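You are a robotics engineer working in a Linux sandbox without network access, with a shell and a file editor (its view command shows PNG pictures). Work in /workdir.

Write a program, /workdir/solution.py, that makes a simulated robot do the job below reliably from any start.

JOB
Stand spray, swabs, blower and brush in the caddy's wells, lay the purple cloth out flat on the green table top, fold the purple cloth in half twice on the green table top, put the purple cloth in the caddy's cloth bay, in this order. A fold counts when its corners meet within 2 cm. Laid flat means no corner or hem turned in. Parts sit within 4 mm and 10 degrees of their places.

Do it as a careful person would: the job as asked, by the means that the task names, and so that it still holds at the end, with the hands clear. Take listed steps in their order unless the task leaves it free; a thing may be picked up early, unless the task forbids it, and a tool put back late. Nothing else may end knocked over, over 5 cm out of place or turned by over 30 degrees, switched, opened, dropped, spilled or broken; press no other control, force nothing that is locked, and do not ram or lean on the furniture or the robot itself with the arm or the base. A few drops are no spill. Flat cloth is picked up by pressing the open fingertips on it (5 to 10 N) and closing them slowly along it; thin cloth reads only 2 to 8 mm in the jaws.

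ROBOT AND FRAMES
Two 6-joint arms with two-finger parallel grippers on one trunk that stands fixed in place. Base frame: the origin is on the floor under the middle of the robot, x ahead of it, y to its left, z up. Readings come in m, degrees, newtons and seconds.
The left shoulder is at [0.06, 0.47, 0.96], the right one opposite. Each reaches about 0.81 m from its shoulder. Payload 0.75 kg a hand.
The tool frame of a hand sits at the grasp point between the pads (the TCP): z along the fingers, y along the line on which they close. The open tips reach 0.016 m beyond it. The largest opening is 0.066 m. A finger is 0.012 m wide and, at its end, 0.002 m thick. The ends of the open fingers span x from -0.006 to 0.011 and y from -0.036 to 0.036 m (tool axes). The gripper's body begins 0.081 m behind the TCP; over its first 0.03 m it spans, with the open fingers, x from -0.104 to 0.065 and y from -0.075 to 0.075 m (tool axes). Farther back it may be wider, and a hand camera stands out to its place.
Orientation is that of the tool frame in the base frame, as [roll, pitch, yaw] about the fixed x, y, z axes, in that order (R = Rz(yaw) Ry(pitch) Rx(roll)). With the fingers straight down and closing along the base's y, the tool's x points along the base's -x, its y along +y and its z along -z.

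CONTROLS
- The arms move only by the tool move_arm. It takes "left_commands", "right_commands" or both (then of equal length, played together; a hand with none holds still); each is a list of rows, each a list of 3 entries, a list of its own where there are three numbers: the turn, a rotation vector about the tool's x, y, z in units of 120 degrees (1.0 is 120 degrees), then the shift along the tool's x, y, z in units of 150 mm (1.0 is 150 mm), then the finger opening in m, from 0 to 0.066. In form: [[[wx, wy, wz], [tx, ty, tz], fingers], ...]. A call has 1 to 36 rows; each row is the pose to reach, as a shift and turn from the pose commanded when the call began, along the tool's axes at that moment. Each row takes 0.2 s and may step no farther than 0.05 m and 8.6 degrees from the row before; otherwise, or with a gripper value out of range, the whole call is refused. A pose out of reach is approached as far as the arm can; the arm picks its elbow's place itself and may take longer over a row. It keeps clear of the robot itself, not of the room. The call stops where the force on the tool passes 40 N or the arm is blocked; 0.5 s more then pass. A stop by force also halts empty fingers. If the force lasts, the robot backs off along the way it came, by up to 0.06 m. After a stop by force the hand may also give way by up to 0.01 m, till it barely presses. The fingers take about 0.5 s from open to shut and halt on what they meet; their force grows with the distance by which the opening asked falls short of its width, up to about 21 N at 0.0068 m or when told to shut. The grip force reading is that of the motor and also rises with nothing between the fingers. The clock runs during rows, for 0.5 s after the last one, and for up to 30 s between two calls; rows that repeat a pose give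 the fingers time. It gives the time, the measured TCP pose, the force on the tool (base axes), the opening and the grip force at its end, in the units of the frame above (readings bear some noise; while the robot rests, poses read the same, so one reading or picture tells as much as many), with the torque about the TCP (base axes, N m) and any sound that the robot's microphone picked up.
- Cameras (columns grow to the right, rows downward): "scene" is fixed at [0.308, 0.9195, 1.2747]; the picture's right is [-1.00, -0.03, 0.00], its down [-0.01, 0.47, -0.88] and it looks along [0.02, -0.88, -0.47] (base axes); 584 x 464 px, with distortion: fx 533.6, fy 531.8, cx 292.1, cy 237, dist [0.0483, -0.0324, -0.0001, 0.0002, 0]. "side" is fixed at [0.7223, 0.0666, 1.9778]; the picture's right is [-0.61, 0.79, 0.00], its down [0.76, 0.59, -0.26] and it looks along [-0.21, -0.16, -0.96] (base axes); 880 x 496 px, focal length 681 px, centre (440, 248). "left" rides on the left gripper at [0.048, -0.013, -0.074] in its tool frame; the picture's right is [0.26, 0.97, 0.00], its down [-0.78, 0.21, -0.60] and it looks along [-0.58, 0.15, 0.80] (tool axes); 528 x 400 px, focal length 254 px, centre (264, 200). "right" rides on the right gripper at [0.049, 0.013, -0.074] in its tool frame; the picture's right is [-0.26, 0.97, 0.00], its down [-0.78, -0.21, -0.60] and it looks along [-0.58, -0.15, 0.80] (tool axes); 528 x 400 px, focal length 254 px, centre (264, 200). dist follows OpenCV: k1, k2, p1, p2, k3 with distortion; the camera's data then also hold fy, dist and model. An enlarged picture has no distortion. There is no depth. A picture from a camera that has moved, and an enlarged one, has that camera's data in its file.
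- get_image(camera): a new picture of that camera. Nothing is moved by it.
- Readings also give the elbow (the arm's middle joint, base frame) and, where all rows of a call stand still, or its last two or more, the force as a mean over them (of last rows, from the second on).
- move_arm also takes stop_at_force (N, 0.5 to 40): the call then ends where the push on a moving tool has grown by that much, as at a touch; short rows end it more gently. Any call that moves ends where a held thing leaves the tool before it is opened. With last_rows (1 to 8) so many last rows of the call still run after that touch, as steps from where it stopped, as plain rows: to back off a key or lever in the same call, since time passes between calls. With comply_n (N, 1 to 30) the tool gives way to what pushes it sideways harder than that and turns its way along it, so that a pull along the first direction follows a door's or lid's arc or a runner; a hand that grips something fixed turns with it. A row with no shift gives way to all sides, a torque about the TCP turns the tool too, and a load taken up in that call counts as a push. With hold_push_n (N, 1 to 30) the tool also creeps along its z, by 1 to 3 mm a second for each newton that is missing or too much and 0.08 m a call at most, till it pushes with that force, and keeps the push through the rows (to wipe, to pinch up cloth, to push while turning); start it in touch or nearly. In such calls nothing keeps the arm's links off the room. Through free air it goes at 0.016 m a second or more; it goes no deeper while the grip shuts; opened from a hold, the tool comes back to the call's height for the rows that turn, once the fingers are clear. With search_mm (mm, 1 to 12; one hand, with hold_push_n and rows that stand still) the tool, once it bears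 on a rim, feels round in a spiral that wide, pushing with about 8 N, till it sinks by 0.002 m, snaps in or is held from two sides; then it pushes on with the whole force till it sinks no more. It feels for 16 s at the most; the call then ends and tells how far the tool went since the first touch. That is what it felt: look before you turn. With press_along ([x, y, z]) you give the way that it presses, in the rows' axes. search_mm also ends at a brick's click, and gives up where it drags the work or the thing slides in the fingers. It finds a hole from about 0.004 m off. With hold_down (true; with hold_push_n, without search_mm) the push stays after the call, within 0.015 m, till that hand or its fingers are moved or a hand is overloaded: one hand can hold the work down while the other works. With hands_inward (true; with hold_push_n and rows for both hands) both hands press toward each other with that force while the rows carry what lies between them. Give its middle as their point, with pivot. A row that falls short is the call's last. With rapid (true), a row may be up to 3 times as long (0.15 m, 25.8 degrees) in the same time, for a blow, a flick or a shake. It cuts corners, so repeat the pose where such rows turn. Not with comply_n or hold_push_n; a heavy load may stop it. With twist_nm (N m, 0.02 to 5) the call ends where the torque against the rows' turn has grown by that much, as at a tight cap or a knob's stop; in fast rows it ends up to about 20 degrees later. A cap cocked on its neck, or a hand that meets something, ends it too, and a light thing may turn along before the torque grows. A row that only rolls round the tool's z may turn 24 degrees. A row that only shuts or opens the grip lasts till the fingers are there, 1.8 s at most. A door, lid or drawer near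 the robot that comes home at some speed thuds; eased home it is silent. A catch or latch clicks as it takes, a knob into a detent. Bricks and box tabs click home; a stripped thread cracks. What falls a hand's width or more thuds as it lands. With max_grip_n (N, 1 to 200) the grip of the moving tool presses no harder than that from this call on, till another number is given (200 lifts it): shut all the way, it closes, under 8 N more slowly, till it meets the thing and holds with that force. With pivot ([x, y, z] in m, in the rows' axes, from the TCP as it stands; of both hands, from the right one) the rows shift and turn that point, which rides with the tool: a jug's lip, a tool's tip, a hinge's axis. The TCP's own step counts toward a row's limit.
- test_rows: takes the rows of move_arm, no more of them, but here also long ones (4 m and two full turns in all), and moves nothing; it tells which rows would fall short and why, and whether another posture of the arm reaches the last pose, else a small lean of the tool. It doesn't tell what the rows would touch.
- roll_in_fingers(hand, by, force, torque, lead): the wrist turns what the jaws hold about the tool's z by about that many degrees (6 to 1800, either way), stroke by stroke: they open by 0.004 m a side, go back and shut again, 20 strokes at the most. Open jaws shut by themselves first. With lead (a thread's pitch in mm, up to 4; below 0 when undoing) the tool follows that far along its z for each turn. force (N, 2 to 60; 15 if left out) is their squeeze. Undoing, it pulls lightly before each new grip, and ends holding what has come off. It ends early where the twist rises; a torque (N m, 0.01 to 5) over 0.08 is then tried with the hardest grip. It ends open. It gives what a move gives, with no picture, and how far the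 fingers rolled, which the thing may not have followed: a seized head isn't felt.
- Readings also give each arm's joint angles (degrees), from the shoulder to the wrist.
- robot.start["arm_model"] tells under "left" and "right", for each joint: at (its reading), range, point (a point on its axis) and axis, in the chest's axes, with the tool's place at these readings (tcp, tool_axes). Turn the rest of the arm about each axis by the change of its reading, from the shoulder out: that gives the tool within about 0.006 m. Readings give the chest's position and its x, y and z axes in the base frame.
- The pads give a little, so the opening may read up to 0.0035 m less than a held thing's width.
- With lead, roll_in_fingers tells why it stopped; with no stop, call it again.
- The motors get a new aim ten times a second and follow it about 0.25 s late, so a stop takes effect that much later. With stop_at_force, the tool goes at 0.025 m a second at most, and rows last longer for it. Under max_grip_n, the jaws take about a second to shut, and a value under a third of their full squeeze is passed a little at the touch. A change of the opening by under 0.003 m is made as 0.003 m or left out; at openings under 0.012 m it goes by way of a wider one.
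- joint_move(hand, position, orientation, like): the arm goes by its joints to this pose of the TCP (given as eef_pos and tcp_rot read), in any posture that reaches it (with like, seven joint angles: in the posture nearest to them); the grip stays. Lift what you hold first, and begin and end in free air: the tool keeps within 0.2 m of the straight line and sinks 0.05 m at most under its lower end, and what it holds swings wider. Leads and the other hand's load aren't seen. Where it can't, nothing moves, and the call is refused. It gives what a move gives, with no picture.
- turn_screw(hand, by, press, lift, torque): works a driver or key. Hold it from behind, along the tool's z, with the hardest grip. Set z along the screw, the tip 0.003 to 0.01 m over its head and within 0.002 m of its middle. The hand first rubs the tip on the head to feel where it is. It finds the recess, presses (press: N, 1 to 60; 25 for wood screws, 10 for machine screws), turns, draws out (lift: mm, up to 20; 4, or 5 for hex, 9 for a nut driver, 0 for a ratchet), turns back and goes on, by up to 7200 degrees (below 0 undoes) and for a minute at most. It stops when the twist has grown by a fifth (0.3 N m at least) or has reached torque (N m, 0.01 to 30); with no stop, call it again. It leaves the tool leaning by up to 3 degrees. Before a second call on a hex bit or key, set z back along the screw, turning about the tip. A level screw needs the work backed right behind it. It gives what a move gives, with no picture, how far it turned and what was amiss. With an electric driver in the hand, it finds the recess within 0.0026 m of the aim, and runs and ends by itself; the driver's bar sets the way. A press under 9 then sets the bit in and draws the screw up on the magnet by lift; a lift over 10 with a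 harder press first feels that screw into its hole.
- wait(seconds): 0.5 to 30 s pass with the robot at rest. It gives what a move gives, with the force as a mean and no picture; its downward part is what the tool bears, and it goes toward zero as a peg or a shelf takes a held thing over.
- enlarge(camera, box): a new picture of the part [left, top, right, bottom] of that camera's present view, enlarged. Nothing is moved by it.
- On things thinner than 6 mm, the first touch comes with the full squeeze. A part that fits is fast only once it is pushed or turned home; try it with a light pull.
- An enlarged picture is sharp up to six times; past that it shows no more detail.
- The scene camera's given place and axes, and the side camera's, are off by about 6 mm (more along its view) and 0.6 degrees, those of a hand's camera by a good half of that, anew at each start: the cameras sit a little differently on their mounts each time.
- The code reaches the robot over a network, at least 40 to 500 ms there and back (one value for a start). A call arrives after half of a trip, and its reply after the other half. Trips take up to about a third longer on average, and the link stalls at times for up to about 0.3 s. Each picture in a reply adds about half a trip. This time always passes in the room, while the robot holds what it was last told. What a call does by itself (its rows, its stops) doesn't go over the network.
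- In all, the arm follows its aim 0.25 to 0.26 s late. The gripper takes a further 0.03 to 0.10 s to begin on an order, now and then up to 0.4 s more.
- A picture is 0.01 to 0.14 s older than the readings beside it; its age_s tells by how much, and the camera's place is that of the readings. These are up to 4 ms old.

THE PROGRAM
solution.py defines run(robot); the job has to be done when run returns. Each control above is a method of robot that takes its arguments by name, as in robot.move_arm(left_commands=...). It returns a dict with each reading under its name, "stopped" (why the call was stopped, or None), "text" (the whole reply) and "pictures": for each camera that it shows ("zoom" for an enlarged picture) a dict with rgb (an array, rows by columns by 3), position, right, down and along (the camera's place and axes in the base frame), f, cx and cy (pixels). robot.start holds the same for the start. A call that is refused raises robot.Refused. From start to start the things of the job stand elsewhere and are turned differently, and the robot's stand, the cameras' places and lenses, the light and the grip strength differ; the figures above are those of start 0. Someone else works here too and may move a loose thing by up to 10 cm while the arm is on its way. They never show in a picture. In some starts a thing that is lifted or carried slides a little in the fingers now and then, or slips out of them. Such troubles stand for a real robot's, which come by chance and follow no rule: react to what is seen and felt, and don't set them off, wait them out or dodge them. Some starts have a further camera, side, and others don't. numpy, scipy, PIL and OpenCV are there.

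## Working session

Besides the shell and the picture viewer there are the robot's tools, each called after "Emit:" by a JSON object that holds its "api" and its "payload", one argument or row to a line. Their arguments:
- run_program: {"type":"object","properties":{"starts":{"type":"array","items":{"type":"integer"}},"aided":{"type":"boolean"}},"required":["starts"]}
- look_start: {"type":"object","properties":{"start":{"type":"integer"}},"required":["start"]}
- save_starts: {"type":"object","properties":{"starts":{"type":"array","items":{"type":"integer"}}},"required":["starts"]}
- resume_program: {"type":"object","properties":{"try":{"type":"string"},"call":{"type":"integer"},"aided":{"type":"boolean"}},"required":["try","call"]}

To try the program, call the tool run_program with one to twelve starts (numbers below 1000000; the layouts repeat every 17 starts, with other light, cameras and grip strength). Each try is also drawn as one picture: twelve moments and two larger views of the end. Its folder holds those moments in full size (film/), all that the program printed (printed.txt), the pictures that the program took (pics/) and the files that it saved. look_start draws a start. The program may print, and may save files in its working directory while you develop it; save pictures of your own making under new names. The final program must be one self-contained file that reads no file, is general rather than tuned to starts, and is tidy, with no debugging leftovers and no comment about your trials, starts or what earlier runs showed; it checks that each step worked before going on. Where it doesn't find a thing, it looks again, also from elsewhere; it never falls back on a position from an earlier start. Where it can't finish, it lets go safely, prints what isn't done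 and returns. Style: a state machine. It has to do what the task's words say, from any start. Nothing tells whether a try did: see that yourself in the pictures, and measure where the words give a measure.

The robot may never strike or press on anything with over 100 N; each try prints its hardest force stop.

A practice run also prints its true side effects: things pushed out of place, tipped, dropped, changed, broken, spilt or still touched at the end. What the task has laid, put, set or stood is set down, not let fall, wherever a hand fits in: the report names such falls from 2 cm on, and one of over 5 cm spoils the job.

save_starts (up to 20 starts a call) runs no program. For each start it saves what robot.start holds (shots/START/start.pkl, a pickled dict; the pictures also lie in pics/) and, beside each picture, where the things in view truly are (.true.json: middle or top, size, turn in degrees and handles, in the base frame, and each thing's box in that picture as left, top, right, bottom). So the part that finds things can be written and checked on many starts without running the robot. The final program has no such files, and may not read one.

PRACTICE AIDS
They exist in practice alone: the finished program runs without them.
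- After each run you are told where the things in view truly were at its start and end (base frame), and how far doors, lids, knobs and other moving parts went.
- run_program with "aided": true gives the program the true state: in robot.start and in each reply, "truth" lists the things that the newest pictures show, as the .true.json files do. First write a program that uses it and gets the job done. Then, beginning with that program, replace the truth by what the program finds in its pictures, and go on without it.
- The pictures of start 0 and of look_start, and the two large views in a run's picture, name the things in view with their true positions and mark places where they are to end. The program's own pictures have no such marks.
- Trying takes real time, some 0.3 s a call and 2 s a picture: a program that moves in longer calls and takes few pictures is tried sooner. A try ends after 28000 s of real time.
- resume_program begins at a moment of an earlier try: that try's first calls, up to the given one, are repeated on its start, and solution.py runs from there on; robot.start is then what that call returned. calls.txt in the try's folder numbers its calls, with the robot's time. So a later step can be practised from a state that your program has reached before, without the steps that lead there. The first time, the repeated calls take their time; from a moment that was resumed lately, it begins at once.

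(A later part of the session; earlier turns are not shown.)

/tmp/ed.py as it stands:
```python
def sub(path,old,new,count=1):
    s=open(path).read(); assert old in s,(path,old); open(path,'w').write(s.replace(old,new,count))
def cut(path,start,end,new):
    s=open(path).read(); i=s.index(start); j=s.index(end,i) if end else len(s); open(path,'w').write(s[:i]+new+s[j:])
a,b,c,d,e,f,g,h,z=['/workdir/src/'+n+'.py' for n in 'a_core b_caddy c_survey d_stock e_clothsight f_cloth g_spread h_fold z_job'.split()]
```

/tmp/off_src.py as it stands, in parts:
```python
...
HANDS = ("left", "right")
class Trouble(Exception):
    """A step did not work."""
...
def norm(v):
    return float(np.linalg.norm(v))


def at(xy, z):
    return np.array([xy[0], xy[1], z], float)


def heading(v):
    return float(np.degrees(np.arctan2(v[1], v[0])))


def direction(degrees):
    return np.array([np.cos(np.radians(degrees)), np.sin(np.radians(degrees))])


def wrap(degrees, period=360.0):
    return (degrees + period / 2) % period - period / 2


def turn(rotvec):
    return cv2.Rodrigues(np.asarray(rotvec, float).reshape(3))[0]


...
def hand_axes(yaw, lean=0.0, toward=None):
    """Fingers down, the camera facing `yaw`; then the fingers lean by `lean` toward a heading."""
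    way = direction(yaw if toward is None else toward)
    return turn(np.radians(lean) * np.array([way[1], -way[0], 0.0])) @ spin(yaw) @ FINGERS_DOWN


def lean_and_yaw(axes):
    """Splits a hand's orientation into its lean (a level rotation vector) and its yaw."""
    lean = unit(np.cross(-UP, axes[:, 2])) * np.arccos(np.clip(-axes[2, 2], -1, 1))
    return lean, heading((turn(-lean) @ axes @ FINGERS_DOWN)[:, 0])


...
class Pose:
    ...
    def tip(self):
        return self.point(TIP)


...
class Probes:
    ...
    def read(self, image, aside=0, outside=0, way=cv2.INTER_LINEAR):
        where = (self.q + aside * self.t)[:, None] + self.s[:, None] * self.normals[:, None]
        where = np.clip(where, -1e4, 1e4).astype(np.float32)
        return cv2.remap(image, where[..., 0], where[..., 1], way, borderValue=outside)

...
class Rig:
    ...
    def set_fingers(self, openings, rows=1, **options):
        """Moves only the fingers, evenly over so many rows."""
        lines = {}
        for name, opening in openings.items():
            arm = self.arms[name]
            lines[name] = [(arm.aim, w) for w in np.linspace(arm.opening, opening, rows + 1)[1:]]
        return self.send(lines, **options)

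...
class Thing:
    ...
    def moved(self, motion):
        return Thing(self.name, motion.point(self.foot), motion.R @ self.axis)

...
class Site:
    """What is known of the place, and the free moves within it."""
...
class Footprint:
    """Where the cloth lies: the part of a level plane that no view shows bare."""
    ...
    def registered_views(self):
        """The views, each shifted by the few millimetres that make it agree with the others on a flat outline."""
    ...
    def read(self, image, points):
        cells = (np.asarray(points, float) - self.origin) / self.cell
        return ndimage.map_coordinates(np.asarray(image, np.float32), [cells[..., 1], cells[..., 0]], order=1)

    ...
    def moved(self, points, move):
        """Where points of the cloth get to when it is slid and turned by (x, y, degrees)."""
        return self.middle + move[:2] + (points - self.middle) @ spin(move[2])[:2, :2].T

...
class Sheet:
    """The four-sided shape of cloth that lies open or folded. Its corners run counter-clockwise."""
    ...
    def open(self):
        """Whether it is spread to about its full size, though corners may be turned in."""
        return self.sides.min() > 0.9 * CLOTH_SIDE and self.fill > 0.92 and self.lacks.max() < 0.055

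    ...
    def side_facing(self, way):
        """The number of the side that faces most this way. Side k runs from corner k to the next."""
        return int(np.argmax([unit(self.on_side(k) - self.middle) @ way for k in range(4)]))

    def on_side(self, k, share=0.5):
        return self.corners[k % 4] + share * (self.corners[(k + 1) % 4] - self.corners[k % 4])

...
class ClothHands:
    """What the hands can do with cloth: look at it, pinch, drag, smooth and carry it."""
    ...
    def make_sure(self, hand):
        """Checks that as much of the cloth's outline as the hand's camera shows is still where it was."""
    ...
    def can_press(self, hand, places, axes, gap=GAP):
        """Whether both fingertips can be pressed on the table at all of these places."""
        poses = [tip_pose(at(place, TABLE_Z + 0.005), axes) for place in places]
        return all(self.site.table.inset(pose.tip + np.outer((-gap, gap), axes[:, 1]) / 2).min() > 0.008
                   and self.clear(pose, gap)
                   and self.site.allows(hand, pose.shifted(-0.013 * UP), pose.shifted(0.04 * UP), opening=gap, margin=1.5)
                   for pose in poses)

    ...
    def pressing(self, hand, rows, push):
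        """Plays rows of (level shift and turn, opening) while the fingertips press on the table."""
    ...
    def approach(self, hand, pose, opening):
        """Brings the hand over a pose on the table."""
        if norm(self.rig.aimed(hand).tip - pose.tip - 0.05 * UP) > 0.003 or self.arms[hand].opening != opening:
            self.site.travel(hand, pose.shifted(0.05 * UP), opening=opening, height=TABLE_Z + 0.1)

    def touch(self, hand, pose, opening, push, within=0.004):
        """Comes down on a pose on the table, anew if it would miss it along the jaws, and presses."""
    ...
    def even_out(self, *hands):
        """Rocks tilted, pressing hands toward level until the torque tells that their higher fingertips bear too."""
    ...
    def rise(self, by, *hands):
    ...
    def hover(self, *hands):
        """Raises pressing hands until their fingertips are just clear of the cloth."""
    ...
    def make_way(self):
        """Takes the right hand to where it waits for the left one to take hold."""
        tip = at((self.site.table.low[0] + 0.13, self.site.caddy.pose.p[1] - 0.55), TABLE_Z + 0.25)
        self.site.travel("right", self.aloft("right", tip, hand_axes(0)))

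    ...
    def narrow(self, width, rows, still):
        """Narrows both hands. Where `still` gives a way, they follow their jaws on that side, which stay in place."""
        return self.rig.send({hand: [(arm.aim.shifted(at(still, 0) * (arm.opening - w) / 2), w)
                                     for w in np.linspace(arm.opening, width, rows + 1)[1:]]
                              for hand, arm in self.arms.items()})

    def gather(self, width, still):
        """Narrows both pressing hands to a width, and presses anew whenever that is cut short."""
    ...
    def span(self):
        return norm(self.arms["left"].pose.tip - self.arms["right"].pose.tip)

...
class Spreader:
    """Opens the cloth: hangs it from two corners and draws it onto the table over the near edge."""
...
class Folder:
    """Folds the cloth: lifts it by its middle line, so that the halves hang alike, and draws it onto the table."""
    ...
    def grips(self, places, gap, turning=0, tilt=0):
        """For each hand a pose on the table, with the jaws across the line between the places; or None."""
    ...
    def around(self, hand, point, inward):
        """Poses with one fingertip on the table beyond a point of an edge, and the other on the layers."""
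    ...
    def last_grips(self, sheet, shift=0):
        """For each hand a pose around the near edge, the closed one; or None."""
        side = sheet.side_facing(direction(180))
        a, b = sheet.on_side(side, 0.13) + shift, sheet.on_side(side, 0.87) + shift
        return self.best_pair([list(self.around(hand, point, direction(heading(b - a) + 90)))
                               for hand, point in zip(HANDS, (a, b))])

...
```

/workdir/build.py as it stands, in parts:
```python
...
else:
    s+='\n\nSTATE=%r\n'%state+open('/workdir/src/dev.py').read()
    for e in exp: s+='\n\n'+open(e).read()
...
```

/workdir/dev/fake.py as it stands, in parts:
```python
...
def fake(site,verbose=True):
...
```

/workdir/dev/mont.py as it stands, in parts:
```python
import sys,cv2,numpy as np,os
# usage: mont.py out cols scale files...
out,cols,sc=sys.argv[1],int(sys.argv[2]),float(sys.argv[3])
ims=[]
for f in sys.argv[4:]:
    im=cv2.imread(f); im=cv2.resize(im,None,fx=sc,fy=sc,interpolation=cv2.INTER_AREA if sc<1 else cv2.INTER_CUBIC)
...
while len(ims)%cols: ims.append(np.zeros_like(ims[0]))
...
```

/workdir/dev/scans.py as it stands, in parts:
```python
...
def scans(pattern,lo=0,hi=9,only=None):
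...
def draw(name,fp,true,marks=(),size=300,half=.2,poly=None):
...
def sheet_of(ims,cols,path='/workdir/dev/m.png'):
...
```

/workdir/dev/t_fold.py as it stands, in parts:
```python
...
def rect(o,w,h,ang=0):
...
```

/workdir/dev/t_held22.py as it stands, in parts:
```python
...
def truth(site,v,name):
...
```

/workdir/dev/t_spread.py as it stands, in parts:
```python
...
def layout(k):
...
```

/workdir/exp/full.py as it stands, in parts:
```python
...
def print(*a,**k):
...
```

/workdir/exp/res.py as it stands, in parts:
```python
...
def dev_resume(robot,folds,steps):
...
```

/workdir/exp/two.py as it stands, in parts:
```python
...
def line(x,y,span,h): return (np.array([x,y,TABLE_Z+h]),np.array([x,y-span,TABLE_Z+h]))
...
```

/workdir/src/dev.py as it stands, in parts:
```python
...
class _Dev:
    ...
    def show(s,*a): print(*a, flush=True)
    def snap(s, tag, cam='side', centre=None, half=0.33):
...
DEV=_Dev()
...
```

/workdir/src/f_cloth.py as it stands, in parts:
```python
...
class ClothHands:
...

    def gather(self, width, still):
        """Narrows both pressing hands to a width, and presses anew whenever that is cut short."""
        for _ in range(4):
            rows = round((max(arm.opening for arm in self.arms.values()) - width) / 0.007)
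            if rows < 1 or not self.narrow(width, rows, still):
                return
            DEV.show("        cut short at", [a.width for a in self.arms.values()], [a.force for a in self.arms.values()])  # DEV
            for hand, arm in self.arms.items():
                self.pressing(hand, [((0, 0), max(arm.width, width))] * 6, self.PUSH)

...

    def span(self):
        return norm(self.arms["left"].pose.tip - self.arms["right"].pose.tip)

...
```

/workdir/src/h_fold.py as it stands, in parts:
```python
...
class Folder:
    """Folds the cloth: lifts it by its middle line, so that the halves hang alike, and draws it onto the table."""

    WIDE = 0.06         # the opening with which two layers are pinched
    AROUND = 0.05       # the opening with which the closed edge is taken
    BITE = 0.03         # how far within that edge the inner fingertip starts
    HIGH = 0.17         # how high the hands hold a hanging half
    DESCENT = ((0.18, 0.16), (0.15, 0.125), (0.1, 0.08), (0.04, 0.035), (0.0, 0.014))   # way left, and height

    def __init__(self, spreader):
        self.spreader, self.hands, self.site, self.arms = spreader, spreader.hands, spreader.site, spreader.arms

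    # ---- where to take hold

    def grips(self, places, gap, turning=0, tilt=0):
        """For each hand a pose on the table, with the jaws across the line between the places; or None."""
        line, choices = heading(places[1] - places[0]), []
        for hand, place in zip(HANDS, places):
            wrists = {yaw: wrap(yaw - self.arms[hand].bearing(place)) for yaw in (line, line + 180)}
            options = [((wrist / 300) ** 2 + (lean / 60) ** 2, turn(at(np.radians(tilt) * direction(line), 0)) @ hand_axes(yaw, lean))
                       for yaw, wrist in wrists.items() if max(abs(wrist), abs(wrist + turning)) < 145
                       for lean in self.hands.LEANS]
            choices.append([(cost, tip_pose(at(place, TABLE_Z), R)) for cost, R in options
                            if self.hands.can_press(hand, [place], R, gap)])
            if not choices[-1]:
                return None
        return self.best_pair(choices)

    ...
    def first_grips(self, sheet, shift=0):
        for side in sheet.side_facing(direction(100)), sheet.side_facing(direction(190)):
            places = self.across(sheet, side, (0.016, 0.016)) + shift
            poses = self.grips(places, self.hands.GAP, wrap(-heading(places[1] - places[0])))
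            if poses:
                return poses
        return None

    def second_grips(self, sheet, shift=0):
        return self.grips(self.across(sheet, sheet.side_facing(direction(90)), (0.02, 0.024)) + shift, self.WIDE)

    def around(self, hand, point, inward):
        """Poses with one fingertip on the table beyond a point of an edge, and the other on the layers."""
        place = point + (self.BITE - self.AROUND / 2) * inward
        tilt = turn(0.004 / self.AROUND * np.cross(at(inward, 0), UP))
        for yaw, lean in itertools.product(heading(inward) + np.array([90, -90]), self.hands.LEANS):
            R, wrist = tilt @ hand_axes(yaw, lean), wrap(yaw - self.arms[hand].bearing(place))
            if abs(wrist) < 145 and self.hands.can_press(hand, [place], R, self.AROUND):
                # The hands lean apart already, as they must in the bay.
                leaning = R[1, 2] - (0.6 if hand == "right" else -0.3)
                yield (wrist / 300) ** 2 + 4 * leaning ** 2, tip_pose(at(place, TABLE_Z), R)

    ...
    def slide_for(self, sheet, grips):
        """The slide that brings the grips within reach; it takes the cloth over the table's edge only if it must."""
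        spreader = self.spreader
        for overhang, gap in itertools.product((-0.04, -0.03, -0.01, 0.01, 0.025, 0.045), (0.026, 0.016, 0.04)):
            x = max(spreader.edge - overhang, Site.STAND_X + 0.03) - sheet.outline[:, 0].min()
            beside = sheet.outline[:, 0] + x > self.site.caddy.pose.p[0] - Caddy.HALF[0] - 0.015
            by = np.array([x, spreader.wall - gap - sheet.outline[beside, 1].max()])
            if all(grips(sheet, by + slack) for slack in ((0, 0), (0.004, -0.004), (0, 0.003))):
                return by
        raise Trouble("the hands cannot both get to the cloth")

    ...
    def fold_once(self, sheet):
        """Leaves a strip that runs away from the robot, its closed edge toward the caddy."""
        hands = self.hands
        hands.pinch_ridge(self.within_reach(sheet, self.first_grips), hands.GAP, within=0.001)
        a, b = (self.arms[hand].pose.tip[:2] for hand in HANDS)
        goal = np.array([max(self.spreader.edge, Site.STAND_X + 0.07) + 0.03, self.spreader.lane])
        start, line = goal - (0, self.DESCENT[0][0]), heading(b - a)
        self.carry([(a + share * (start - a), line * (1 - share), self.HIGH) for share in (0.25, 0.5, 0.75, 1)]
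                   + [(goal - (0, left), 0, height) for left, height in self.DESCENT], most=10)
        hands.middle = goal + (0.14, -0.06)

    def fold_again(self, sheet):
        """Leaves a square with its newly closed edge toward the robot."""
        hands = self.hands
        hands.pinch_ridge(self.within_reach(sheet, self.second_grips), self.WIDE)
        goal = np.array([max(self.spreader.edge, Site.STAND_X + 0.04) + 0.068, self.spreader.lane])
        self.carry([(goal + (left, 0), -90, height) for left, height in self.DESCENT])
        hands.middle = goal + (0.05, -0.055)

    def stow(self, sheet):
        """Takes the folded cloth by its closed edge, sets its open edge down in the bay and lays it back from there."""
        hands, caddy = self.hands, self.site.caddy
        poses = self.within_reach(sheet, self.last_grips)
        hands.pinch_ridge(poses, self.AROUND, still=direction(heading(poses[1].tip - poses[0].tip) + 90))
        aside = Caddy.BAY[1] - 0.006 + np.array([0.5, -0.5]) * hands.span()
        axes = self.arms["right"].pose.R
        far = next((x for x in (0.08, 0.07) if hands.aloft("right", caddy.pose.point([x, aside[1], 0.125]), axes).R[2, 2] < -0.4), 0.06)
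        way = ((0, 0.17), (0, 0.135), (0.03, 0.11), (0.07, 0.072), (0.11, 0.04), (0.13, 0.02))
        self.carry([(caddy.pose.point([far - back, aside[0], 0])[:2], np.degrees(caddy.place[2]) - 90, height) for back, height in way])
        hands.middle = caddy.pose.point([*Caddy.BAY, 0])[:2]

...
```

View /workdir/dev/m.png

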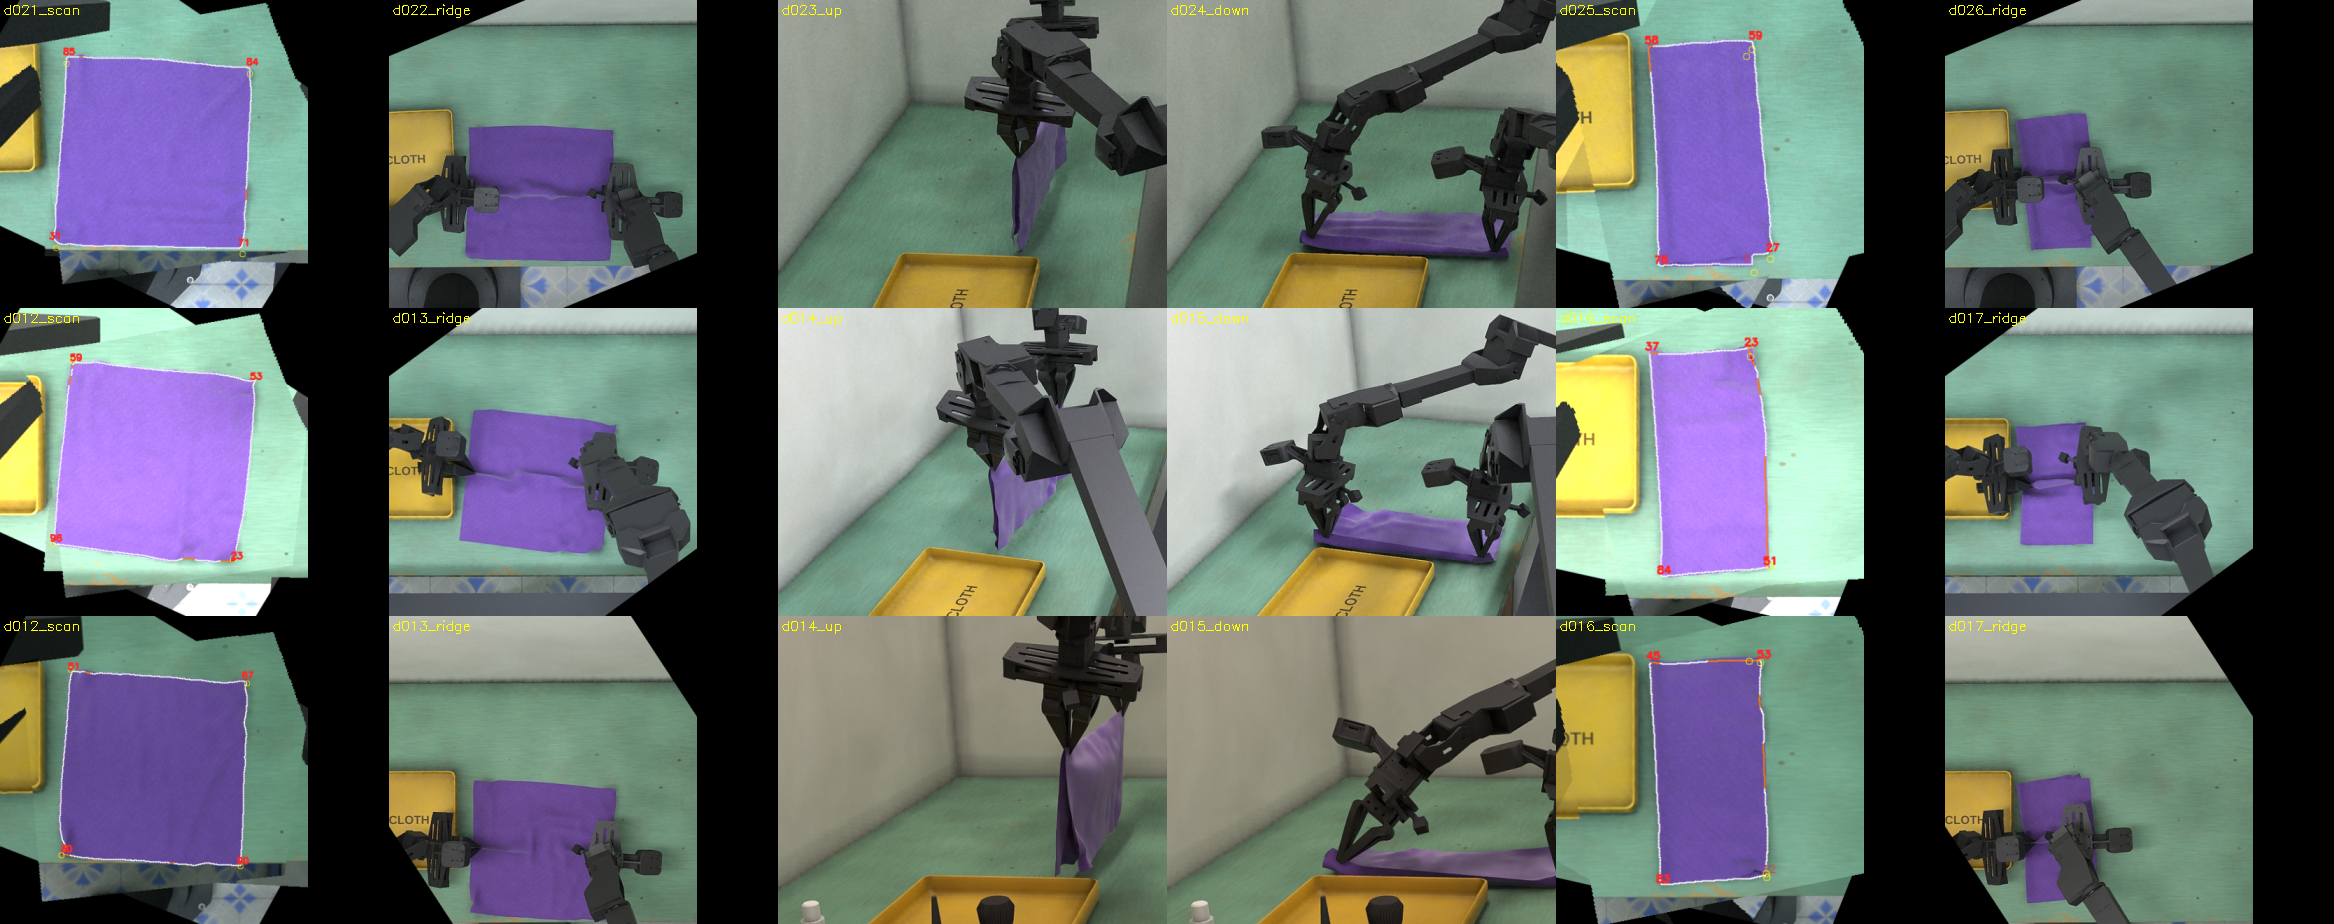

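```bash
cd /workdir && python - <<'E'
exec(open('/tmp/ed.py').read())
cut(f,"    def gather(self, width, still):","    def span(self):",'''    def gather(self, width, still, push):
        """Narrows both pressing hands to a width, and presses anew whenever that is cut short."""
        for _ in range(4):
            rows = round((max(arm.opening for arm in self.arms.values()) - width) / 0.005)
            if rows < 1 or not self.narrow(width, rows, still):
                return
            DEV.show("        cut short at", [a.width for a in self.arms.values()], [a.force for a in self.arms.values()])  # DEV
            for hand, arm in self.arms.items():
                self.pressing(hand, [((0, 0), max(arm.width, width))] * 6, push)

    def pinch_ridge(self, poses, gap, within=0.0015, still=(0, 0), push=PUSH):
        """Both hands pinch at once, which raises a straight ridge between them. They shut just clear of the table."""
        self.make_way()
        self.approach("left", poses[0], gap)
        self.make_sure("left")
        for hand, pose in zip(HANDS, poses):
            self.touch(hand, pose, gap, push, within)
        self.even_out(*HANDS)
        DEV.show("   ridge", *[(((a.pose.tip - p.tip) * 1e3).round(1), "yaw %.0f lean %.0f slope %.3f" % (lean_and_yaw(p.R)[1], np.degrees(norm(lean_and_yaw(p.R)[0])), a.pose.R[2, 1]), a.force) for a, p in zip(self.arms.values(), poses)]); DEV.moved(self, None)  # DEV
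        self.gather(0.017, still, push)
        DEV.moved(self, "gathered")  # DEV
        self.hover(*HANDS)
        for width, rows in ((0.007, 3), (0.003, 1), (0.0, 1)):
            self.rig.set_fingers(dict.fromkeys(HANDS, width), rows)
        DEV.moved(self, "shut"); DEV.snap("ridge")  # DEV
        self.rise(0.02, *HANDS)
        if not all(map(self.holds, HANDS)):
            raise Trouble("a hand got no hold of the cloth")

''')
sub(h,"    WIDE = 0.06         # the opening with which two layers are pinched\n","    RIDGE = 0.043       # the opening with which a ridge is pinched up\n")
sub(h,"def grips(self, places, gap, turning=0, tilt=0):","def grips(self, places, turning=0):")
sub(h,"with the jaws across the line between the places; or None","with the jaws across the line between the places and a little tilted; or None")
sub(h,"""            options = [((wrist / 300) ** 2 + (lean / 60) ** 2, turn(at(np.radians(tilt) * direction(line), 0)) @ hand_axes(yaw, lean))""","""            options = [((wrist / 300) ** 2 + (lean / 60) ** 2, turn(at(0.033 * direction(line), 0)) @ hand_axes(yaw, lean))""")
sub(h,"if self.hands.can_press(hand, [place], R, gap)])","if self.hands.can_press(hand, [place], R, self.RIDGE)])")
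sub(h,"self.grips(places, self.hands.GAP, wrap(","self.grips(places, wrap(")
sub(h,"(0.02, 0.024)) + shift, self.WIDE)","(0.02, 0.024)) + shift)")
sub(h,"turn(0.004 / self.AROUND * np.cross","turn(0.065 * np.cross")
sub(h,"self.first_grips), hands.GAP, within=0.001)","self.first_grips), self.RIDGE)")
sub(h,"self.second_grips), self.WIDE)","self.second_grips), self.RIDGE)")
sub(h,"still=direction(heading(poses[1].tip - poses[0].tip) + 90))","still=direction(heading(poses[1].tip - poses[0].tip) + 90), push=6)")
open('src/dev.py','a').write('''
def _moved(H,tag):
    """True shifts of the corners across the ridge since the hands pressed, and their distances from the ridge line."""
    if 'purple cloth' not in DEV.truth: return
    DEV.robot.get_image(camera='scene'); C=DEV.mine(H.site,DEV.truth['purple cloth']['own_corners'])[:,:2]
    a,b=(arm.pose.tip[:2] for arm in H.arms.values()); n=direction(heading(b-a)+90); d=(C-a)@n; o=np.lexsort((d,((C-a)@(b-a)/norm(b-a)**2>.5)))
    if tag is None: DEV.order=o
    print('      ',tag or 'pressed',(d[DEV.order]*1e3).round().astype(int),'w',[x.width for x in H.arms.values()])
DEV.moved=_moved
''')
E
cat exp/res.py exp/r1.py exp/r2.py; cat build.py; cat dev/t_fold.py | head -40
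```

```text
# resumed job: FOLDS = folds done so far, STEPS = how many states to run
def dev_resume(robot,folds,steps):
    robot=Spy(robot); site=dev_site(robot); DEV.t0=_time.time(); DEV.trail=['inspect']
    job=Job.__new__(Job); Job.__init__.__globals__['Site'],keep=(lambda rig:site),Site
    Job.__init__.__globals__['Rig'],keep2=(lambda r:None),Rig
    job.__init__(robot); Job.__init__.__globals__['Site']=keep; Job.__init__.__globals__['Rig']=keep2
    for n in SHAPES: site.things[n]=Thing(n,site.caddy.well(n,Caddy.FLOOR_Z)); job.stocker.seated.append(n)
    DEV.job=job; job.folds=folds; robot.get_image(camera='scene'); job.hands.middle=DEV.mine(site,DEV.truth['purple cloth']['centre'])[:2]
    def hook(job,state):
        DEV.trail.append(state.__name__)
        if len(DEV.trail)>steps+1: raise TimeUp()
        print(state.__name__,'call',DEV.calls,'real %.1f'%((_time.time()-DEV.t0)/60))
    DEV.state=hook
    try: job.run(job.inspect)
    except TimeUp: pass
def run(robot): dev_resume(robot,1,5)
def run(robot): dev_resume(robot,2,3)
"""build.py [--final] [--state (embeds states/*.pkl)] [exp.py]: joins src/ into solution.py"""
import sys,glob,re,base64,zlib,pickle
a=sys.argv[1:]; final='--final' in a; state=None
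if '--state' in a: state=base64.b64encode(zlib.compress(pickle.dumps([pickle.load(open(f,'rb')) for f in glob.glob('/workdir/states/*.pkl')]))).decode()
exp=[x for x in a if x.endswith('.py')]
parts=[open(f).read().rstrip()+'\n' for f in sorted(glob.glob('/workdir/src/[a-z]_*.py'))]
s='\n\n'.join(parts)
if final: s=''.join(l for l in s.splitlines(True) if not l.rstrip().endswith('# DEV'))
else:
    s+='\n\nSTATE=%r\n'%state+open('/workdir/src/dev.py').read()
    for e in exp: s+='\n\n'+open(e).read()
open('/workdir/solution.py','w').write(s); compile(s,'solution.py','exec'); print('built',len(s.splitlines()),'lines')
import sys; sys.path.insert(0,'/workdir/dev')
from t_spread import *
import traceback as _tb
def rect(o,w,h,ang=0):
    s=Sheet.__new__(Sheet); c=o+np.array([w/2,-h/2]); R=spin(ang)[:2,:2]
    s.corners=c+np.array([[w,h],[-w,h],[-w,-h],[w,-h]])/2@R.T
    s.outline=np.concatenate([np.linspace(s.corners[k],s.corners[(k+1)%4],50) for k in range(4)]); s.misfit=0; s.sides=np.linalg.norm(np.roll(s.corners,-1,0)-s.corners,axis=1)
    s.moved_onto=lambda cloth,by,edge: rect(o+by,w,h,ang); return s
for k in map(int,sys.argv[2:]):
    site=layout(k); fake(site,False); H=ClothHands(site); S=Spreader(H); F=Folder(S); F.far_corner=lambda g,a:g; DEV.ways=1; H.scan=lambda **k:type('C',(),dict(outline=np.zeros((1,2)),area=1));H.make_sure=lambda h:None; DEV.sheet=lambda *a:None; Sheet.__init__=lambda s,c:None; H.middle=np.zeros(2)
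    print('==== layout',k,site.table.low,site.caddy.place); t=time.time(); x0=max(S.edge,.25)
    for c,step,sh in (('1',F.fold_once,rect(np.array([x0+.02,S.wall-.022]),.31,.31)),('2',F.fold_again,rect(np.array([x0+.022,S.wall-.025]),.31,.155)),('3',F.stow,rect(np.array([x0+.02,S.wall-.026]),.16,.157))):
        if c not in sys.argv[1]: continue
        site.park('left'); site.park('right'); print('--',step.__name__)
        try: step(sh)
        except Trouble as e: print("TROUBLE",e); print(*[l for l in _tb.format_exc().splitlines() if "line" in l],sep="\n"); site=layout(k); fake(site,False); H.site=S.site=F.site=site; H.rig=site.rig; H.arms=S.arms=F.arms=site.arms
    print('cpu %.1f'%(time.time()-t))
```

```bash
cd /workdir && (for k in 0 4 8 12 14 1 6; do python dev/t_fold.py 123 $k > /tmp/tf$k.txt 2>&1 & done; wait); grep -hE "====|^--|TROUBLE|HIT|FAR|CLASH|cpu|Error" /tmp/tf{0,4,8,12,14,1,6}.txt | cut -c1-170; cat > exp/r1.py <<'E'
def run(robot):
    print('clock',_time.strftime('%H:%M:%S')); dev_resume(robot,1,5); print('clock',_time.strftime('%H:%M:%S'))
E
python build.py --state exp/res.py exp/r1.py
```

```text
==== layout 0 [ 0.328 -0.648] [ 0.5544  0.1884 -0.0004]
-- fold_once
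-- fold_again
-- stow
cpu 7.6
==== layout 4 [ 0.276 -0.644] [0.4899 0.2002 0.0329]
-- fold_once
-- fold_again
-- stow
cpu 6.9
==== layout 8 [ 0.32  -0.704] [0.5479 0.1485 0.0417]
-- fold_once
-- fold_again
-- stow
cpu 7.7
==== layout 12 [ 0.228 -0.648] [0.4535 0.1904 0.0035]
-- fold_once
-- fold_again
-- stow
TROUBLE the hands cannot both get to the cloth
cpu 5.3
==== layout 14 [ 0.178 -0.648] [0.4035 0.1904 0.0035]
-- fold_once
-- fold_again
-- stow
TROUBLE the hands cannot both get to the cloth
cpu 5.1
==== layout 1 [ 0.276 -0.694] [0.4899 0.1502 0.0329]
-- fold_once
-- fold_again
-- stow
cpu 6.8
==== layout 6 [ 0.228 -0.698] [0.4535 0.1404 0.0035]
-- fold_once
-- fold_again
-- stow
cpu 6.2
built 2969 lines
```

```bash
cd /workdir && cat > /tmp/t1.py <<'E'
import sys; sys.path.insert(0,'/workdir/dev'); sys.argv=['x','0']
from t_fold import *
for k in (12,14,7):
  try: site=layout(k)
  except Exception: continue
  fake(site,False); H=ClothHands(site); S=Spreader(H); F=Folder(S); x0=max(S.edge,.25)
  for dx in (.0,.02,.04,.06,.08):
   for dy in (0,-.02):
    sh=rect(np.array([x0+dx,S.wall-.026+dy]),.16,.157); side=sh.side_facing(direction(180)); a,b=sh.on_side(side,.13),sh.on_side(side,.87)
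    opts=[list(F.around(h,p,direction(heading(b-a)+90))) for h,p in zip(HANDS,(a,b))]
    print(k,dx,dy,[[(round(lean_and_yaw(p.R)[1]),round(np.degrees(norm(lean_and_yaw(p.R)[0])))) for c,p in o] for o in opts],F.last_grips(sh) is not None)
E
python /tmp/t1.py
```

```text
12 0.0 0 [[], []] False
12 0.0 -0.02 [[], []] False
12 0.02 0 [[(-90, 4), (-90, 11), (-90, 11), (-91, 20)], [(90, 4), (90, 11), (90, 11), (89, 20), (89, 30), (89, 35)]] False
12 0.02 -0.02 [[(-90, 4), (-90, 11), (-91, 20), (-91, 30)], [(90, 4), (90, 11), (90, 11), (89, 20), (89, 30), (89, 35)]] False
12 0.04 0 [[(-90, 4), (-90, 11), (-90, 11), (-91, 20)], [(90, 4), (90, 11), (90, 11), (89, 20), (89, 30), (89, 35), (-90, 4), (-90, 11), (-90, 11), (-91, 20), (-91, 30), (-91, 37), (-91, 43)]] False
12 0.04 -0.02 [[(-90, 4), (-90, 11), (-91, 20), (-91, 30)], [(90, 4), (90, 11), (90, 11), (89, 20), (89, 30), (89, 35), (-90, 4), (-90, 11), (-90, 11), (-91, 20), (-91, 30), (-91, 37), (-91, 43)]] True
12 0.06 0 [[(-90, 4), (-90, 11), (-90, 11), (-91, 20), (-91, 30)], [(90, 4), (90, 11), (90, 11), (89, 20), (89, 30), (89, 35), (-90, 4), (-90, 11), (-90, 11), (-91, 20), (-91, 30), (-91, 37), (-91, 43)]] True
12 0.06 -0.02 [[(-90, 4), (-90, 11), (-91, 20), (-91, 30)], [(90, 4), (90, 11), (90, 11), (89, 20), (89, 30), (89, 35), (-90, 4), (-90, 11), (-90, 11), (-91, 20), (-91, 30), (-91, 37), (-91, 43)]] True
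12 0.08 0 [[(-90, 4), (-90, 11), (-91, 20), (-91, 30)], [(90, 4), (90, 11), (90, 11), (89, 20), (89, 30), (89, 35), (-90, 4), (-90, 11), (-90, 11), (-91, 20), (-91, 30), (-91, 37), (-91, 43)]] True
12 0.08 -0.02 [[(-90, 4), (-90, 11), (-91, 20), (-91, 30)], [(90, 4), (90, 11), (90, 11), (89, 20), (89, 30), (89, 35), (-90, 4), (-90, 11), (-90, 11), (-91, 20), (-91, 30), (-91, 37), (-91, 43)]] True
14 0.0 0 [[], []] False
14 0.0 -0.02 [[], []] False
14 0.02 0 [[(-90, 4), (-90, 11), (-90, 11), (-91, 20)], [(90, 4), (90, 11), (90, 11), (89, 20), (89, 30), (89, 35)]] False
14 0.02 -0.02 [[(-90, 4), (-90, 11), (-91, 20), (-91, 30)], [(90, 4), (90, 11), (90, 11), (89, 20), (89, 30), (89, 35)]] False
14 0.04 0 [[(-90, 4), (-90, 11), (-90, 11), (-91, 20)], [(90, 4), (90, 11), (90, 11), (89, 20), (89, 30), (89, 35), (-90, 4), (-90, 11), (-90, 11), (-91, 20), (-91, 30), (-91, 37), (-91, 43)]] False
14 0.04 -0.02 [[(-90, 4), (-90, 11), (-91, 20), (-91, 30)], [(90, 4), (90, 11), (90, 11), (89, 20), (89, 30), (89, 35), (-90, 4), (-90, 11), (-90, 11), (-91, 20), (-91, 30), (-91, 37), (-91, 43)]] True
14 0.06 0 [[(-90, 4), (-90, 11), (-90, 11), (-91, 20), (-91, 30)], [(90, 4), (90, 11), (90, 11), (89, 20), (89, 30), (89, 35), (-90, 4), (-90, 11), (-90, 11), (-91, 20), (-91, 30), (-91, 37), (-91, 43)]] True
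14 0.06 -0.02 [[(-90, 4), (-90, 11), (-91, 20), (-91, 30)], [(90, 4), (90, 11), (90, 11), (89, 20), (89, 30), (89, 35), (-90, 4), (-90, 11), (-90, 11), (-91, 20), (-91, 30), (-91, 37), (-91, 43)]] True
14 0.08 0 [[(-90, 4), (-90, 11), (-91, 20), (-91, 30)], [(90, 4), (90, 11), (90, 11), (89, 20), (89, 30), (89, 35), (-90, 4), (-90, 11), (-90, 11), (-91, 20), (-91, 30), (-91, 37), (-91, 43)]] True
14 0.08 -0.02 [[(-90, 4), (-90, 11), (-91, 20), (-91, 30)], [(90, 4), (90, 11), (90, 11), (89, 20), (89, 30), (89, 35), (-90, 4), (-90, 11), (-90, 11), (-91, 20), (-91, 30), (-91, 37), (-91, 43)]] True
```

```bash
cd /workdir && python - <<'E'
exec(open('/tmp/ed.py').read())
sub(h,"itertools.product((-0.04, -0.03, -0.01, 0.01, 0.025, 0.045), (0.026, 0.016, 0.04))","itertools.product((-0.04, -0.03, -0.06, -0.09, -0.13, -0.01, 0.01, 0.025, 0.045), (0.026, 0.016, 0.04))")
sub(h,"goal = np.array([max(self.spreader.edge, Site.STAND_X + 0.04) + 0.068, self.spreader.lane])","goal = np.array([max(self.spreader.edge, Site.STAND_X + 0.09) + 0.068, self.spreader.lane])")
E
(for k in 0 4 8 12 14 1 6; do python dev/t_fold.py 123 $k > /tmp/tf$k.txt 2>&1 & done; wait); grep -hE "====|^--|TROUBLE|HIT|FAR|CLASH|cpu|Error|nearer" /tmp/tf{0,4,8,12,14,1,6}.txt | cut -c1-170 | tr '\n' ' '; python build.py --state exp/res.py exp/r1.py
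```

```text
==== layout 0 [ 0.328 -0.648] [ 0.5544  0.1884 -0.0004] -- fold_once -- fold_again    nearer [-0.012 -0.001] misfit 0.0000 -- stow    nearer [ 0.02 -0.  ] misfit 0.0000 cpu 8.5 ==== layout 4 [ 0.276 -0.644] [0.4899 0.2002 0.0329] -- fold_once -- fold_again -- stow    nearer [ 0.02  -0.014] misfit 0.0000 cpu 7.7 ==== layout 8 [ 0.32  -0.704] [0.5479 0.1485 0.0417] -- fold_once    nearer [-0.045 -0.004] misfit 0.0000 -- fold_again    nearer [-0.047 -0.001] misfit 0.0000 -- stow    nearer [0.02 0.  ] misfit 0.0000 cpu 8.9 ==== layout 12 [ 0.228 -0.648] [0.4535 0.1904 0.0035] -- fold_once -- fold_again -- stow    nearer [ 0.025 -0.014] misfit 0.0000 cpu 8.3 ==== layout 14 [ 0.178 -0.648] [0.4035 0.1904 0.0035] -- fold_once -- fold_again -- stow    nearer [ 0.047 -0.   ] misfit 0.0000 cpu 8.1 ==== layout 1 [ 0.276 -0.694] [0.4899 0.1502 0.0329] -- fold_once -- fold_again -- stow    nearer [0.02 0.  ] misfit 0.0000 cpu 7.4 ==== layout 6 [ 0.228 -0.698] [0.4535 0.1404 0.0035] -- fold_once -- fold_again -- stow cpu 6.0 built 2969 lines
```

Emit:
{"api": "resume_program", "payload": {
  "try": "051_start11",
  "call": 246,
  "aided": true
}}

```text
start 11: the program ran to its end; ended at 606 s after 107 calls; force stops 0; side effects: none; picture: runs/089_start11/film.png
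truly, at the start (base frame, m): blue spray bottle middle [0.338, 0.325, 0.79], turned -48.0 degrees; white swab pot middle [0.332, 0.181, 0.777], turned 66.0 degrees; red dust blower middle [0.379, -0.07, 0.794], turned -85.0 degrees; dusting brush middle [0.318, 0.401, 0.793], turned 159.0 degrees; purple cloth middle [0.555, -0.207, 0.755], its own corners [[0.555, -0.087, 0.741], [0.498, -0.162, 0.741], [0.531, -0.348, 0.745], [0.63, -0.185, 0.741]], 26% lying open; green table top top [0.536, -0.108, 0.74], turned 90.0 degrees; caddy's cloth bay top [0.5, 0.126, 0.744], turned -90.0 degrees; yellow cleaning caddy middle [0.5, 0.19, 0.753], turned -90.0 degrees
truly, at the end (base frame, m): blue spray bottle middle [0.578, 0.324, 0.794], turned -112.0 degrees; white swab pot middle [0.528, 0.324, 0.781], turned 91.0 degrees; red dust blower middle [0.471, 0.324, 0.798], turned -46.0 degrees; dusting brush middle [0.422, 0.324, 0.797], turned 151.0 degrees; purple cloth middle [0.513, 0.15, 0.753], its own corners [[0.58, 0.061, 0.745], [0.57, 0.051, 0.745], [0.554, 0.145, 0.744], [0.539, 0.169, 0.745]], 28% lying open; green table top top [0.536, -0.108, 0.74], turned 90.0 degrees; caddy's cloth bay top [0.501, 0.125, 0.744], turned -90.0 degrees; yellow cleaning caddy middle [0.501, 0.19, 0.753], turned -90.0 degrees
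 13, 305, 307, 318, 321]
fold call 11 real 0.4
      sure left 0 14
      level right -0.0052 [-0.09  0.   -0.02  0.    0.04  0.09  0.14  0.15  0.21]
      level left -0.0041 [ 0.13 -0.05  0.14  0.14  0.12  0.13  0.16  0.21  0.21  0.39]
   ridge (array([ 1.2, -1. ,  6.2]), 'yaw -88 lean 30 slope -0.004', array([-6.6,  6.4, 10. ])) (array([2.3, 0.6, 6.4]), 'yaw 93 lean 30 slope -0.004', array([-4.6, -1.6, 10.4]))
       pressed [-167 -165  138  152] w [0.0428, 0.043]
       gathered [-151 -150  123  137] w [0.0154, 0.0162]
       shut [-151 -149  122  135] w [0.0021, 0.0089]
  snap 1 ridge [[0.325, -0.166, 0.742], [0.598, -0.152, 0.742], [0.611, -0.151, 0.741], [0.327, -0.164, 0.741]] 0.45 0.762 {}
  snap 2 up [[0.446, -0.155, 0.755], [0.48, -0.155, 0.775], [0.489, -0.093, 0.741], [0.431, -0.109, 0.741]] 0.1 0.916 {}
   widths [0.0021, 0.0089]
  snap 3 down [[0.492, -0.137, 0.741], [0.479, -0.155, 0.741], [0.497, -0.046, 0.776], [0.471, -0.087, 0.741]] 0.24 0.79 {}
inspect call 49 real 3.9
   scan d004 area 0.27  open 0.26 [[490, -135, 1], [477, -154, 1], [498, -43, 30], [469, -84, 1]]
     sheet [185, 156, 153, 154] fill 1.00 lacks [8, 23, 2, 3] raised [4, 4, 1, 2] at [335, -159] pairs [23, 55, 58, 70, 97, 117]
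stow call 57 real 4.2
      sure left 5 19
      level left 0.0184 [0.18 0.14 0.13 0.11 0.19 0.2  0.33 0.33 0.31 0.35 0.43]
      level right -0.0150 [0.14 0.16 0.16 0.21 0.16 0.18 0.25 0.28 0.3  0.34 0.36 0.32 0.37 0.36 0.19 0.15]
   ridge (array([ 0.6, -1.6,  7.3]), 'yaw -93 lean 30 slope 0.017', array([-3.8,  3.5,  9.4])) (array([-0.2,  0.6,  4.4]), 'yaw -92 lean 11 slope -0.015', array([-2.3, -3.2,  7.5]))
       pressed [125 149 135 147] w [0.0499, 0.0499]
       gathered [115 133 117 129] w [0.0172, 0.017]
       shut [107 137 122 132] w [0.0023, 0.0087]
  snap 5 ridge [[0.492, -0.139, 0.741], [0.481, -0.152, 0.741], [0.502, -0.047, 0.767], [0.47, -0.088, 0.741]] 0.23 0.783 {}
  snap 6 up [[0.355, -0.146, 0.762], [0.366, -0.152, 0.782], [0.401, -0.04, 0.745], [0.378, -0.048, 0.741]] 0.09 0.92 {}
   widths [0.0022, 0.0087]
  snap 7 down [[0.581, 0.062, 0.745], [0.57, 0.052, 0.745], [0.554, 0.145, 0.744], [0.539, 0.169, 0.745]] 0.25 0.793 {}
check_bay call 99 real 8.0
   scan d008 area 0.28  open 0.28 [[578, 64, 5], [568, 54, 5], [551, 148, 4], [536, 172, 5]]
     sheet [185, 154, 174, 148] fill 1.00 lacks [3, 12, 18, 2] raised [4, 12, 4, 2] at [423, 47] pairs [14, 28, 88, 95, 116, 122]
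   beyond bay 0.0080 [0.4972 0.193  0.0011]
clock 14:30:11
```

Emit:
{"api": "resume_program", "payload": {
  "try": "069_start11",
  "call": 293,
  "aided": true
}}

```text
start 11: the program ran to its end; ended at 644 s after 60 calls; force stops 0; side effects: none; picture: runs/090_start11/film.png
truly, at the start (base frame, m): blue spray bottle middle [0.338, 0.325, 0.79], turned -48.0 degrees; white swab pot middle [0.332, 0.181, 0.777], turned 66.0 degrees; red dust blower middle [0.379, -0.07, 0.794], turned -85.0 degrees; dusting brush middle [0.318, 0.401, 0.793], turned 159.0 degrees; purple cloth middle [0.555, -0.207, 0.755], its own corners [[0.555, -0.087, 0.741], [0.498, -0.162, 0.741], [0.531, -0.348, 0.745], [0.63, -0.185, 0.741]], 26% lying open; green table top top [0.536, -0.108, 0.74], turned 90.0 degrees; caddy's cloth bay top [0.5, 0.126, 0.744], turned -90.0 degrees; yellow cleaning caddy middle [0.5, 0.19, 0.753], turned -90.0 degrees
truly, at the end (base frame, m): blue spray bottle middle [0.578, 0.325, 0.794], turned -112.0 degrees; white swab pot middle [0.528, 0.325, 0.781], turned 91.0 degrees; red dust blower middle [0.471, 0.326, 0.798], turned -46.0 degrees; dusting brush middle [0.422, 0.326, 0.797], turned 151.0 degrees; purple cloth middle [0.461, -0.144, 0.746], its own corners [[0.505, -0.093, 0.741], [0.396, -0.149, 0.741], [0.352, -0.152, 0.741], [0.516, -0.107, 0.741]], 35% lying open; green table top top [0.536, -0.108, 0.74], turned 90.0 degrees; caddy's cloth bay top [0.5, 0.127, 0.744], turned -90.0 degrees; yellow cleaning caddy middle [0.5, 0.191, 0.753], turned -90.0 degrees
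clock 14:43:09
inspect call 2 real 0.0
   scan d000 area 0.26  open 0.26 [[508, -165, 2], [495, -166, 1], [510, -163, 1], [495, -163, 14]]
     sheet [159, 158, 156, 155] fill 1.01 lacks [2, 3, 4, 4] raised [4, 1, 4, 1] at [357, -166] pairs [3, 13, 13, 15, 18, 20]
spread call 9 real 0.2
   pair #2+4 q0.57 #3+136 q0.34 False
   pair #2+150 q0.15 #2+4 q0.57 False
   pair #2+150 q0.15 #3+136 q0.34 True
   pinch left [ 0.489 -0.036] yaw -47 lean 30 0.0018
   pinch right [ 0.385 -0.152] yaw -91 lean 10 0.0098
   stretch 0.161 0.168
  snap 1 hang [[0.419, -0.118, 1.011], [0.392, -0.214, 0.965], [0.394, -0.238, 0.928], [0.43, -0.13, 1.032]] 0.18 1.106 {}
  snap 2 laid [[0.432, -0.113, 0.741], [0.393, -0.182, 0.741], [0.35, -0.189, 0.741], [0.445, -0.123, 0.74]] 0.27 0.775 {}
   laid False short 0.120 t 574.5
  snap 3 unpinched [[0.443, -0.089, 0.741], [0.376, -0.171, 0.741], [0.336, -0.186, 0.741], [0.458, -0.098, 0.741]] 0.32 0.766 {}
inspect call 38 real 3.7
   scan d004 area 0.33  open 0.33 [[530, -99, 1], [486, -183, 1], [448, -206, 1], [547, -105, 1]]
spread call 47 real 4.1
   pair #2+12 q0.00 #0+119 q0.19 False
   shift [ -0.08   0.01 -30.  ]
inspect call 53 real 4.6
   scan d005 area 0.35  open 0.35 [[504, -91, 1], [395, -148, 1], [351, -151, 1], [515, -105, 1]]
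clock 14:47:58
```

```bash
cd /workdir && head -8 runs/089_start11/printed.txt | cut -c1-200; cat > /tmp/t2.py <<'E'
import sys; sys.path.insert(0,'/workdir/dev')
from scans import *
for n,s,fp,t in scans('runs/089_start11',only=[0]):
    print('caddy',s.caddy.place,DEV.truth['yellow cleaning caddy'],DEV.truth['purple cloth']['own_corners'])
    for f in (fp,Footprint(fp.registered_views(),fp.middle,len(fp.mask)*.0005)):
        sh=Sheet(f); print((sh.corners*1e3).round(1).tolist(),(t*1e3).round(1).tolist())
    for v in fp.views:
        sh=Sheet(Footprint([v],fp.middle,len(fp.mask)*.0005)); print('  view',v.pose.p.round(3),np.degrees(v.q).round(),(sh.corners*1e3).round(1).tolist())
    sheet_of([draw(n,fp,t,size=600,half=.2,poly=Sheet(fp).corners)],1)
E
python /tmp/t2.py; python dev/mont.py dev/m2.png 4 1 runs/089_start11/d00[0-7]*
```

```text
clock 14:22:00
inspect call 2 real 0.0
   scan d000 area 0.51  open 0.5 [[304, -166, 2], [611, -150, 2], [624, -147, 1], [306, -163, 1]]
     sheet [151, 317, 156, 317] fill 1.01 lacks [2, -1, 0, 0] raised [1, 2, 2, 1] at [310, -165] pairs [4, 13, 305, 307, 318, 321]
fold call 11 real 0.4
      sure left 0 14
      level right -0.0052 [-0.09  0.   -0.02  0.    0.04  0.09  0.14  0.15  0.21]
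      level left -0.0041 [ 0.13 -0.05  0.14  0.14  0.12  0.13  0.16  0.21  0.21  0.39]
caddy [0.4984 0.1926 0.0008] {'name': 'yellow cleaning caddy', 'centre': [0.501, 0.19, 0.753], 'size': [0.34, 0.21, 0.026], 'yaw': -90.0, 'tilt': 0, 'foot_top_z': [0.74, 0.766]} [[0.306, -0.168, 0.742], [0.613, -0.153, 0.742], [0.626, -0.15, 0.741], [0.308, -0.165, 0.741]]
[[626.2, -147.3], [617.9, 0.9], [304.0, -8.4], [311.3, -164.9]] [[303.7, -165.6, 742.0], [610.7, -150.4, 742.0], [623.7, -147.3, 741.0], [305.7, -162.6, 741.0]]
[[627.1, -149.3], [620.2, 2.6], [303.5, -9.2], [310.6, -163.9]] [[303.7, -165.6, 742.0], [610.7, -150.4, 742.0], [623.7, -147.3, 741.0], [305.7, -162.6, 741.0]]
  view [ 0.285 -0.079  1.233] [  75.    1.   93.  -67.   62. -121.] [[627.8, -148.0], [621.3, 5.4], [303.9, -8.2], [310.6, -164.3]]
  view [ 0.497 -0.182  1.174] [  44.   17.   72.  -35.   65. -123.] [[628.0, -149.1], [621.2, 6.7], [304.1, -7.0], [311.0, -165.6]]
  view [0.496 0.013 1.136] [ 45.  45.  29.   8.  73. 144.] [[626.0, -149.0], [618.1, 2.1], [307.3, -11.4], [307.3, -165.6]]
```

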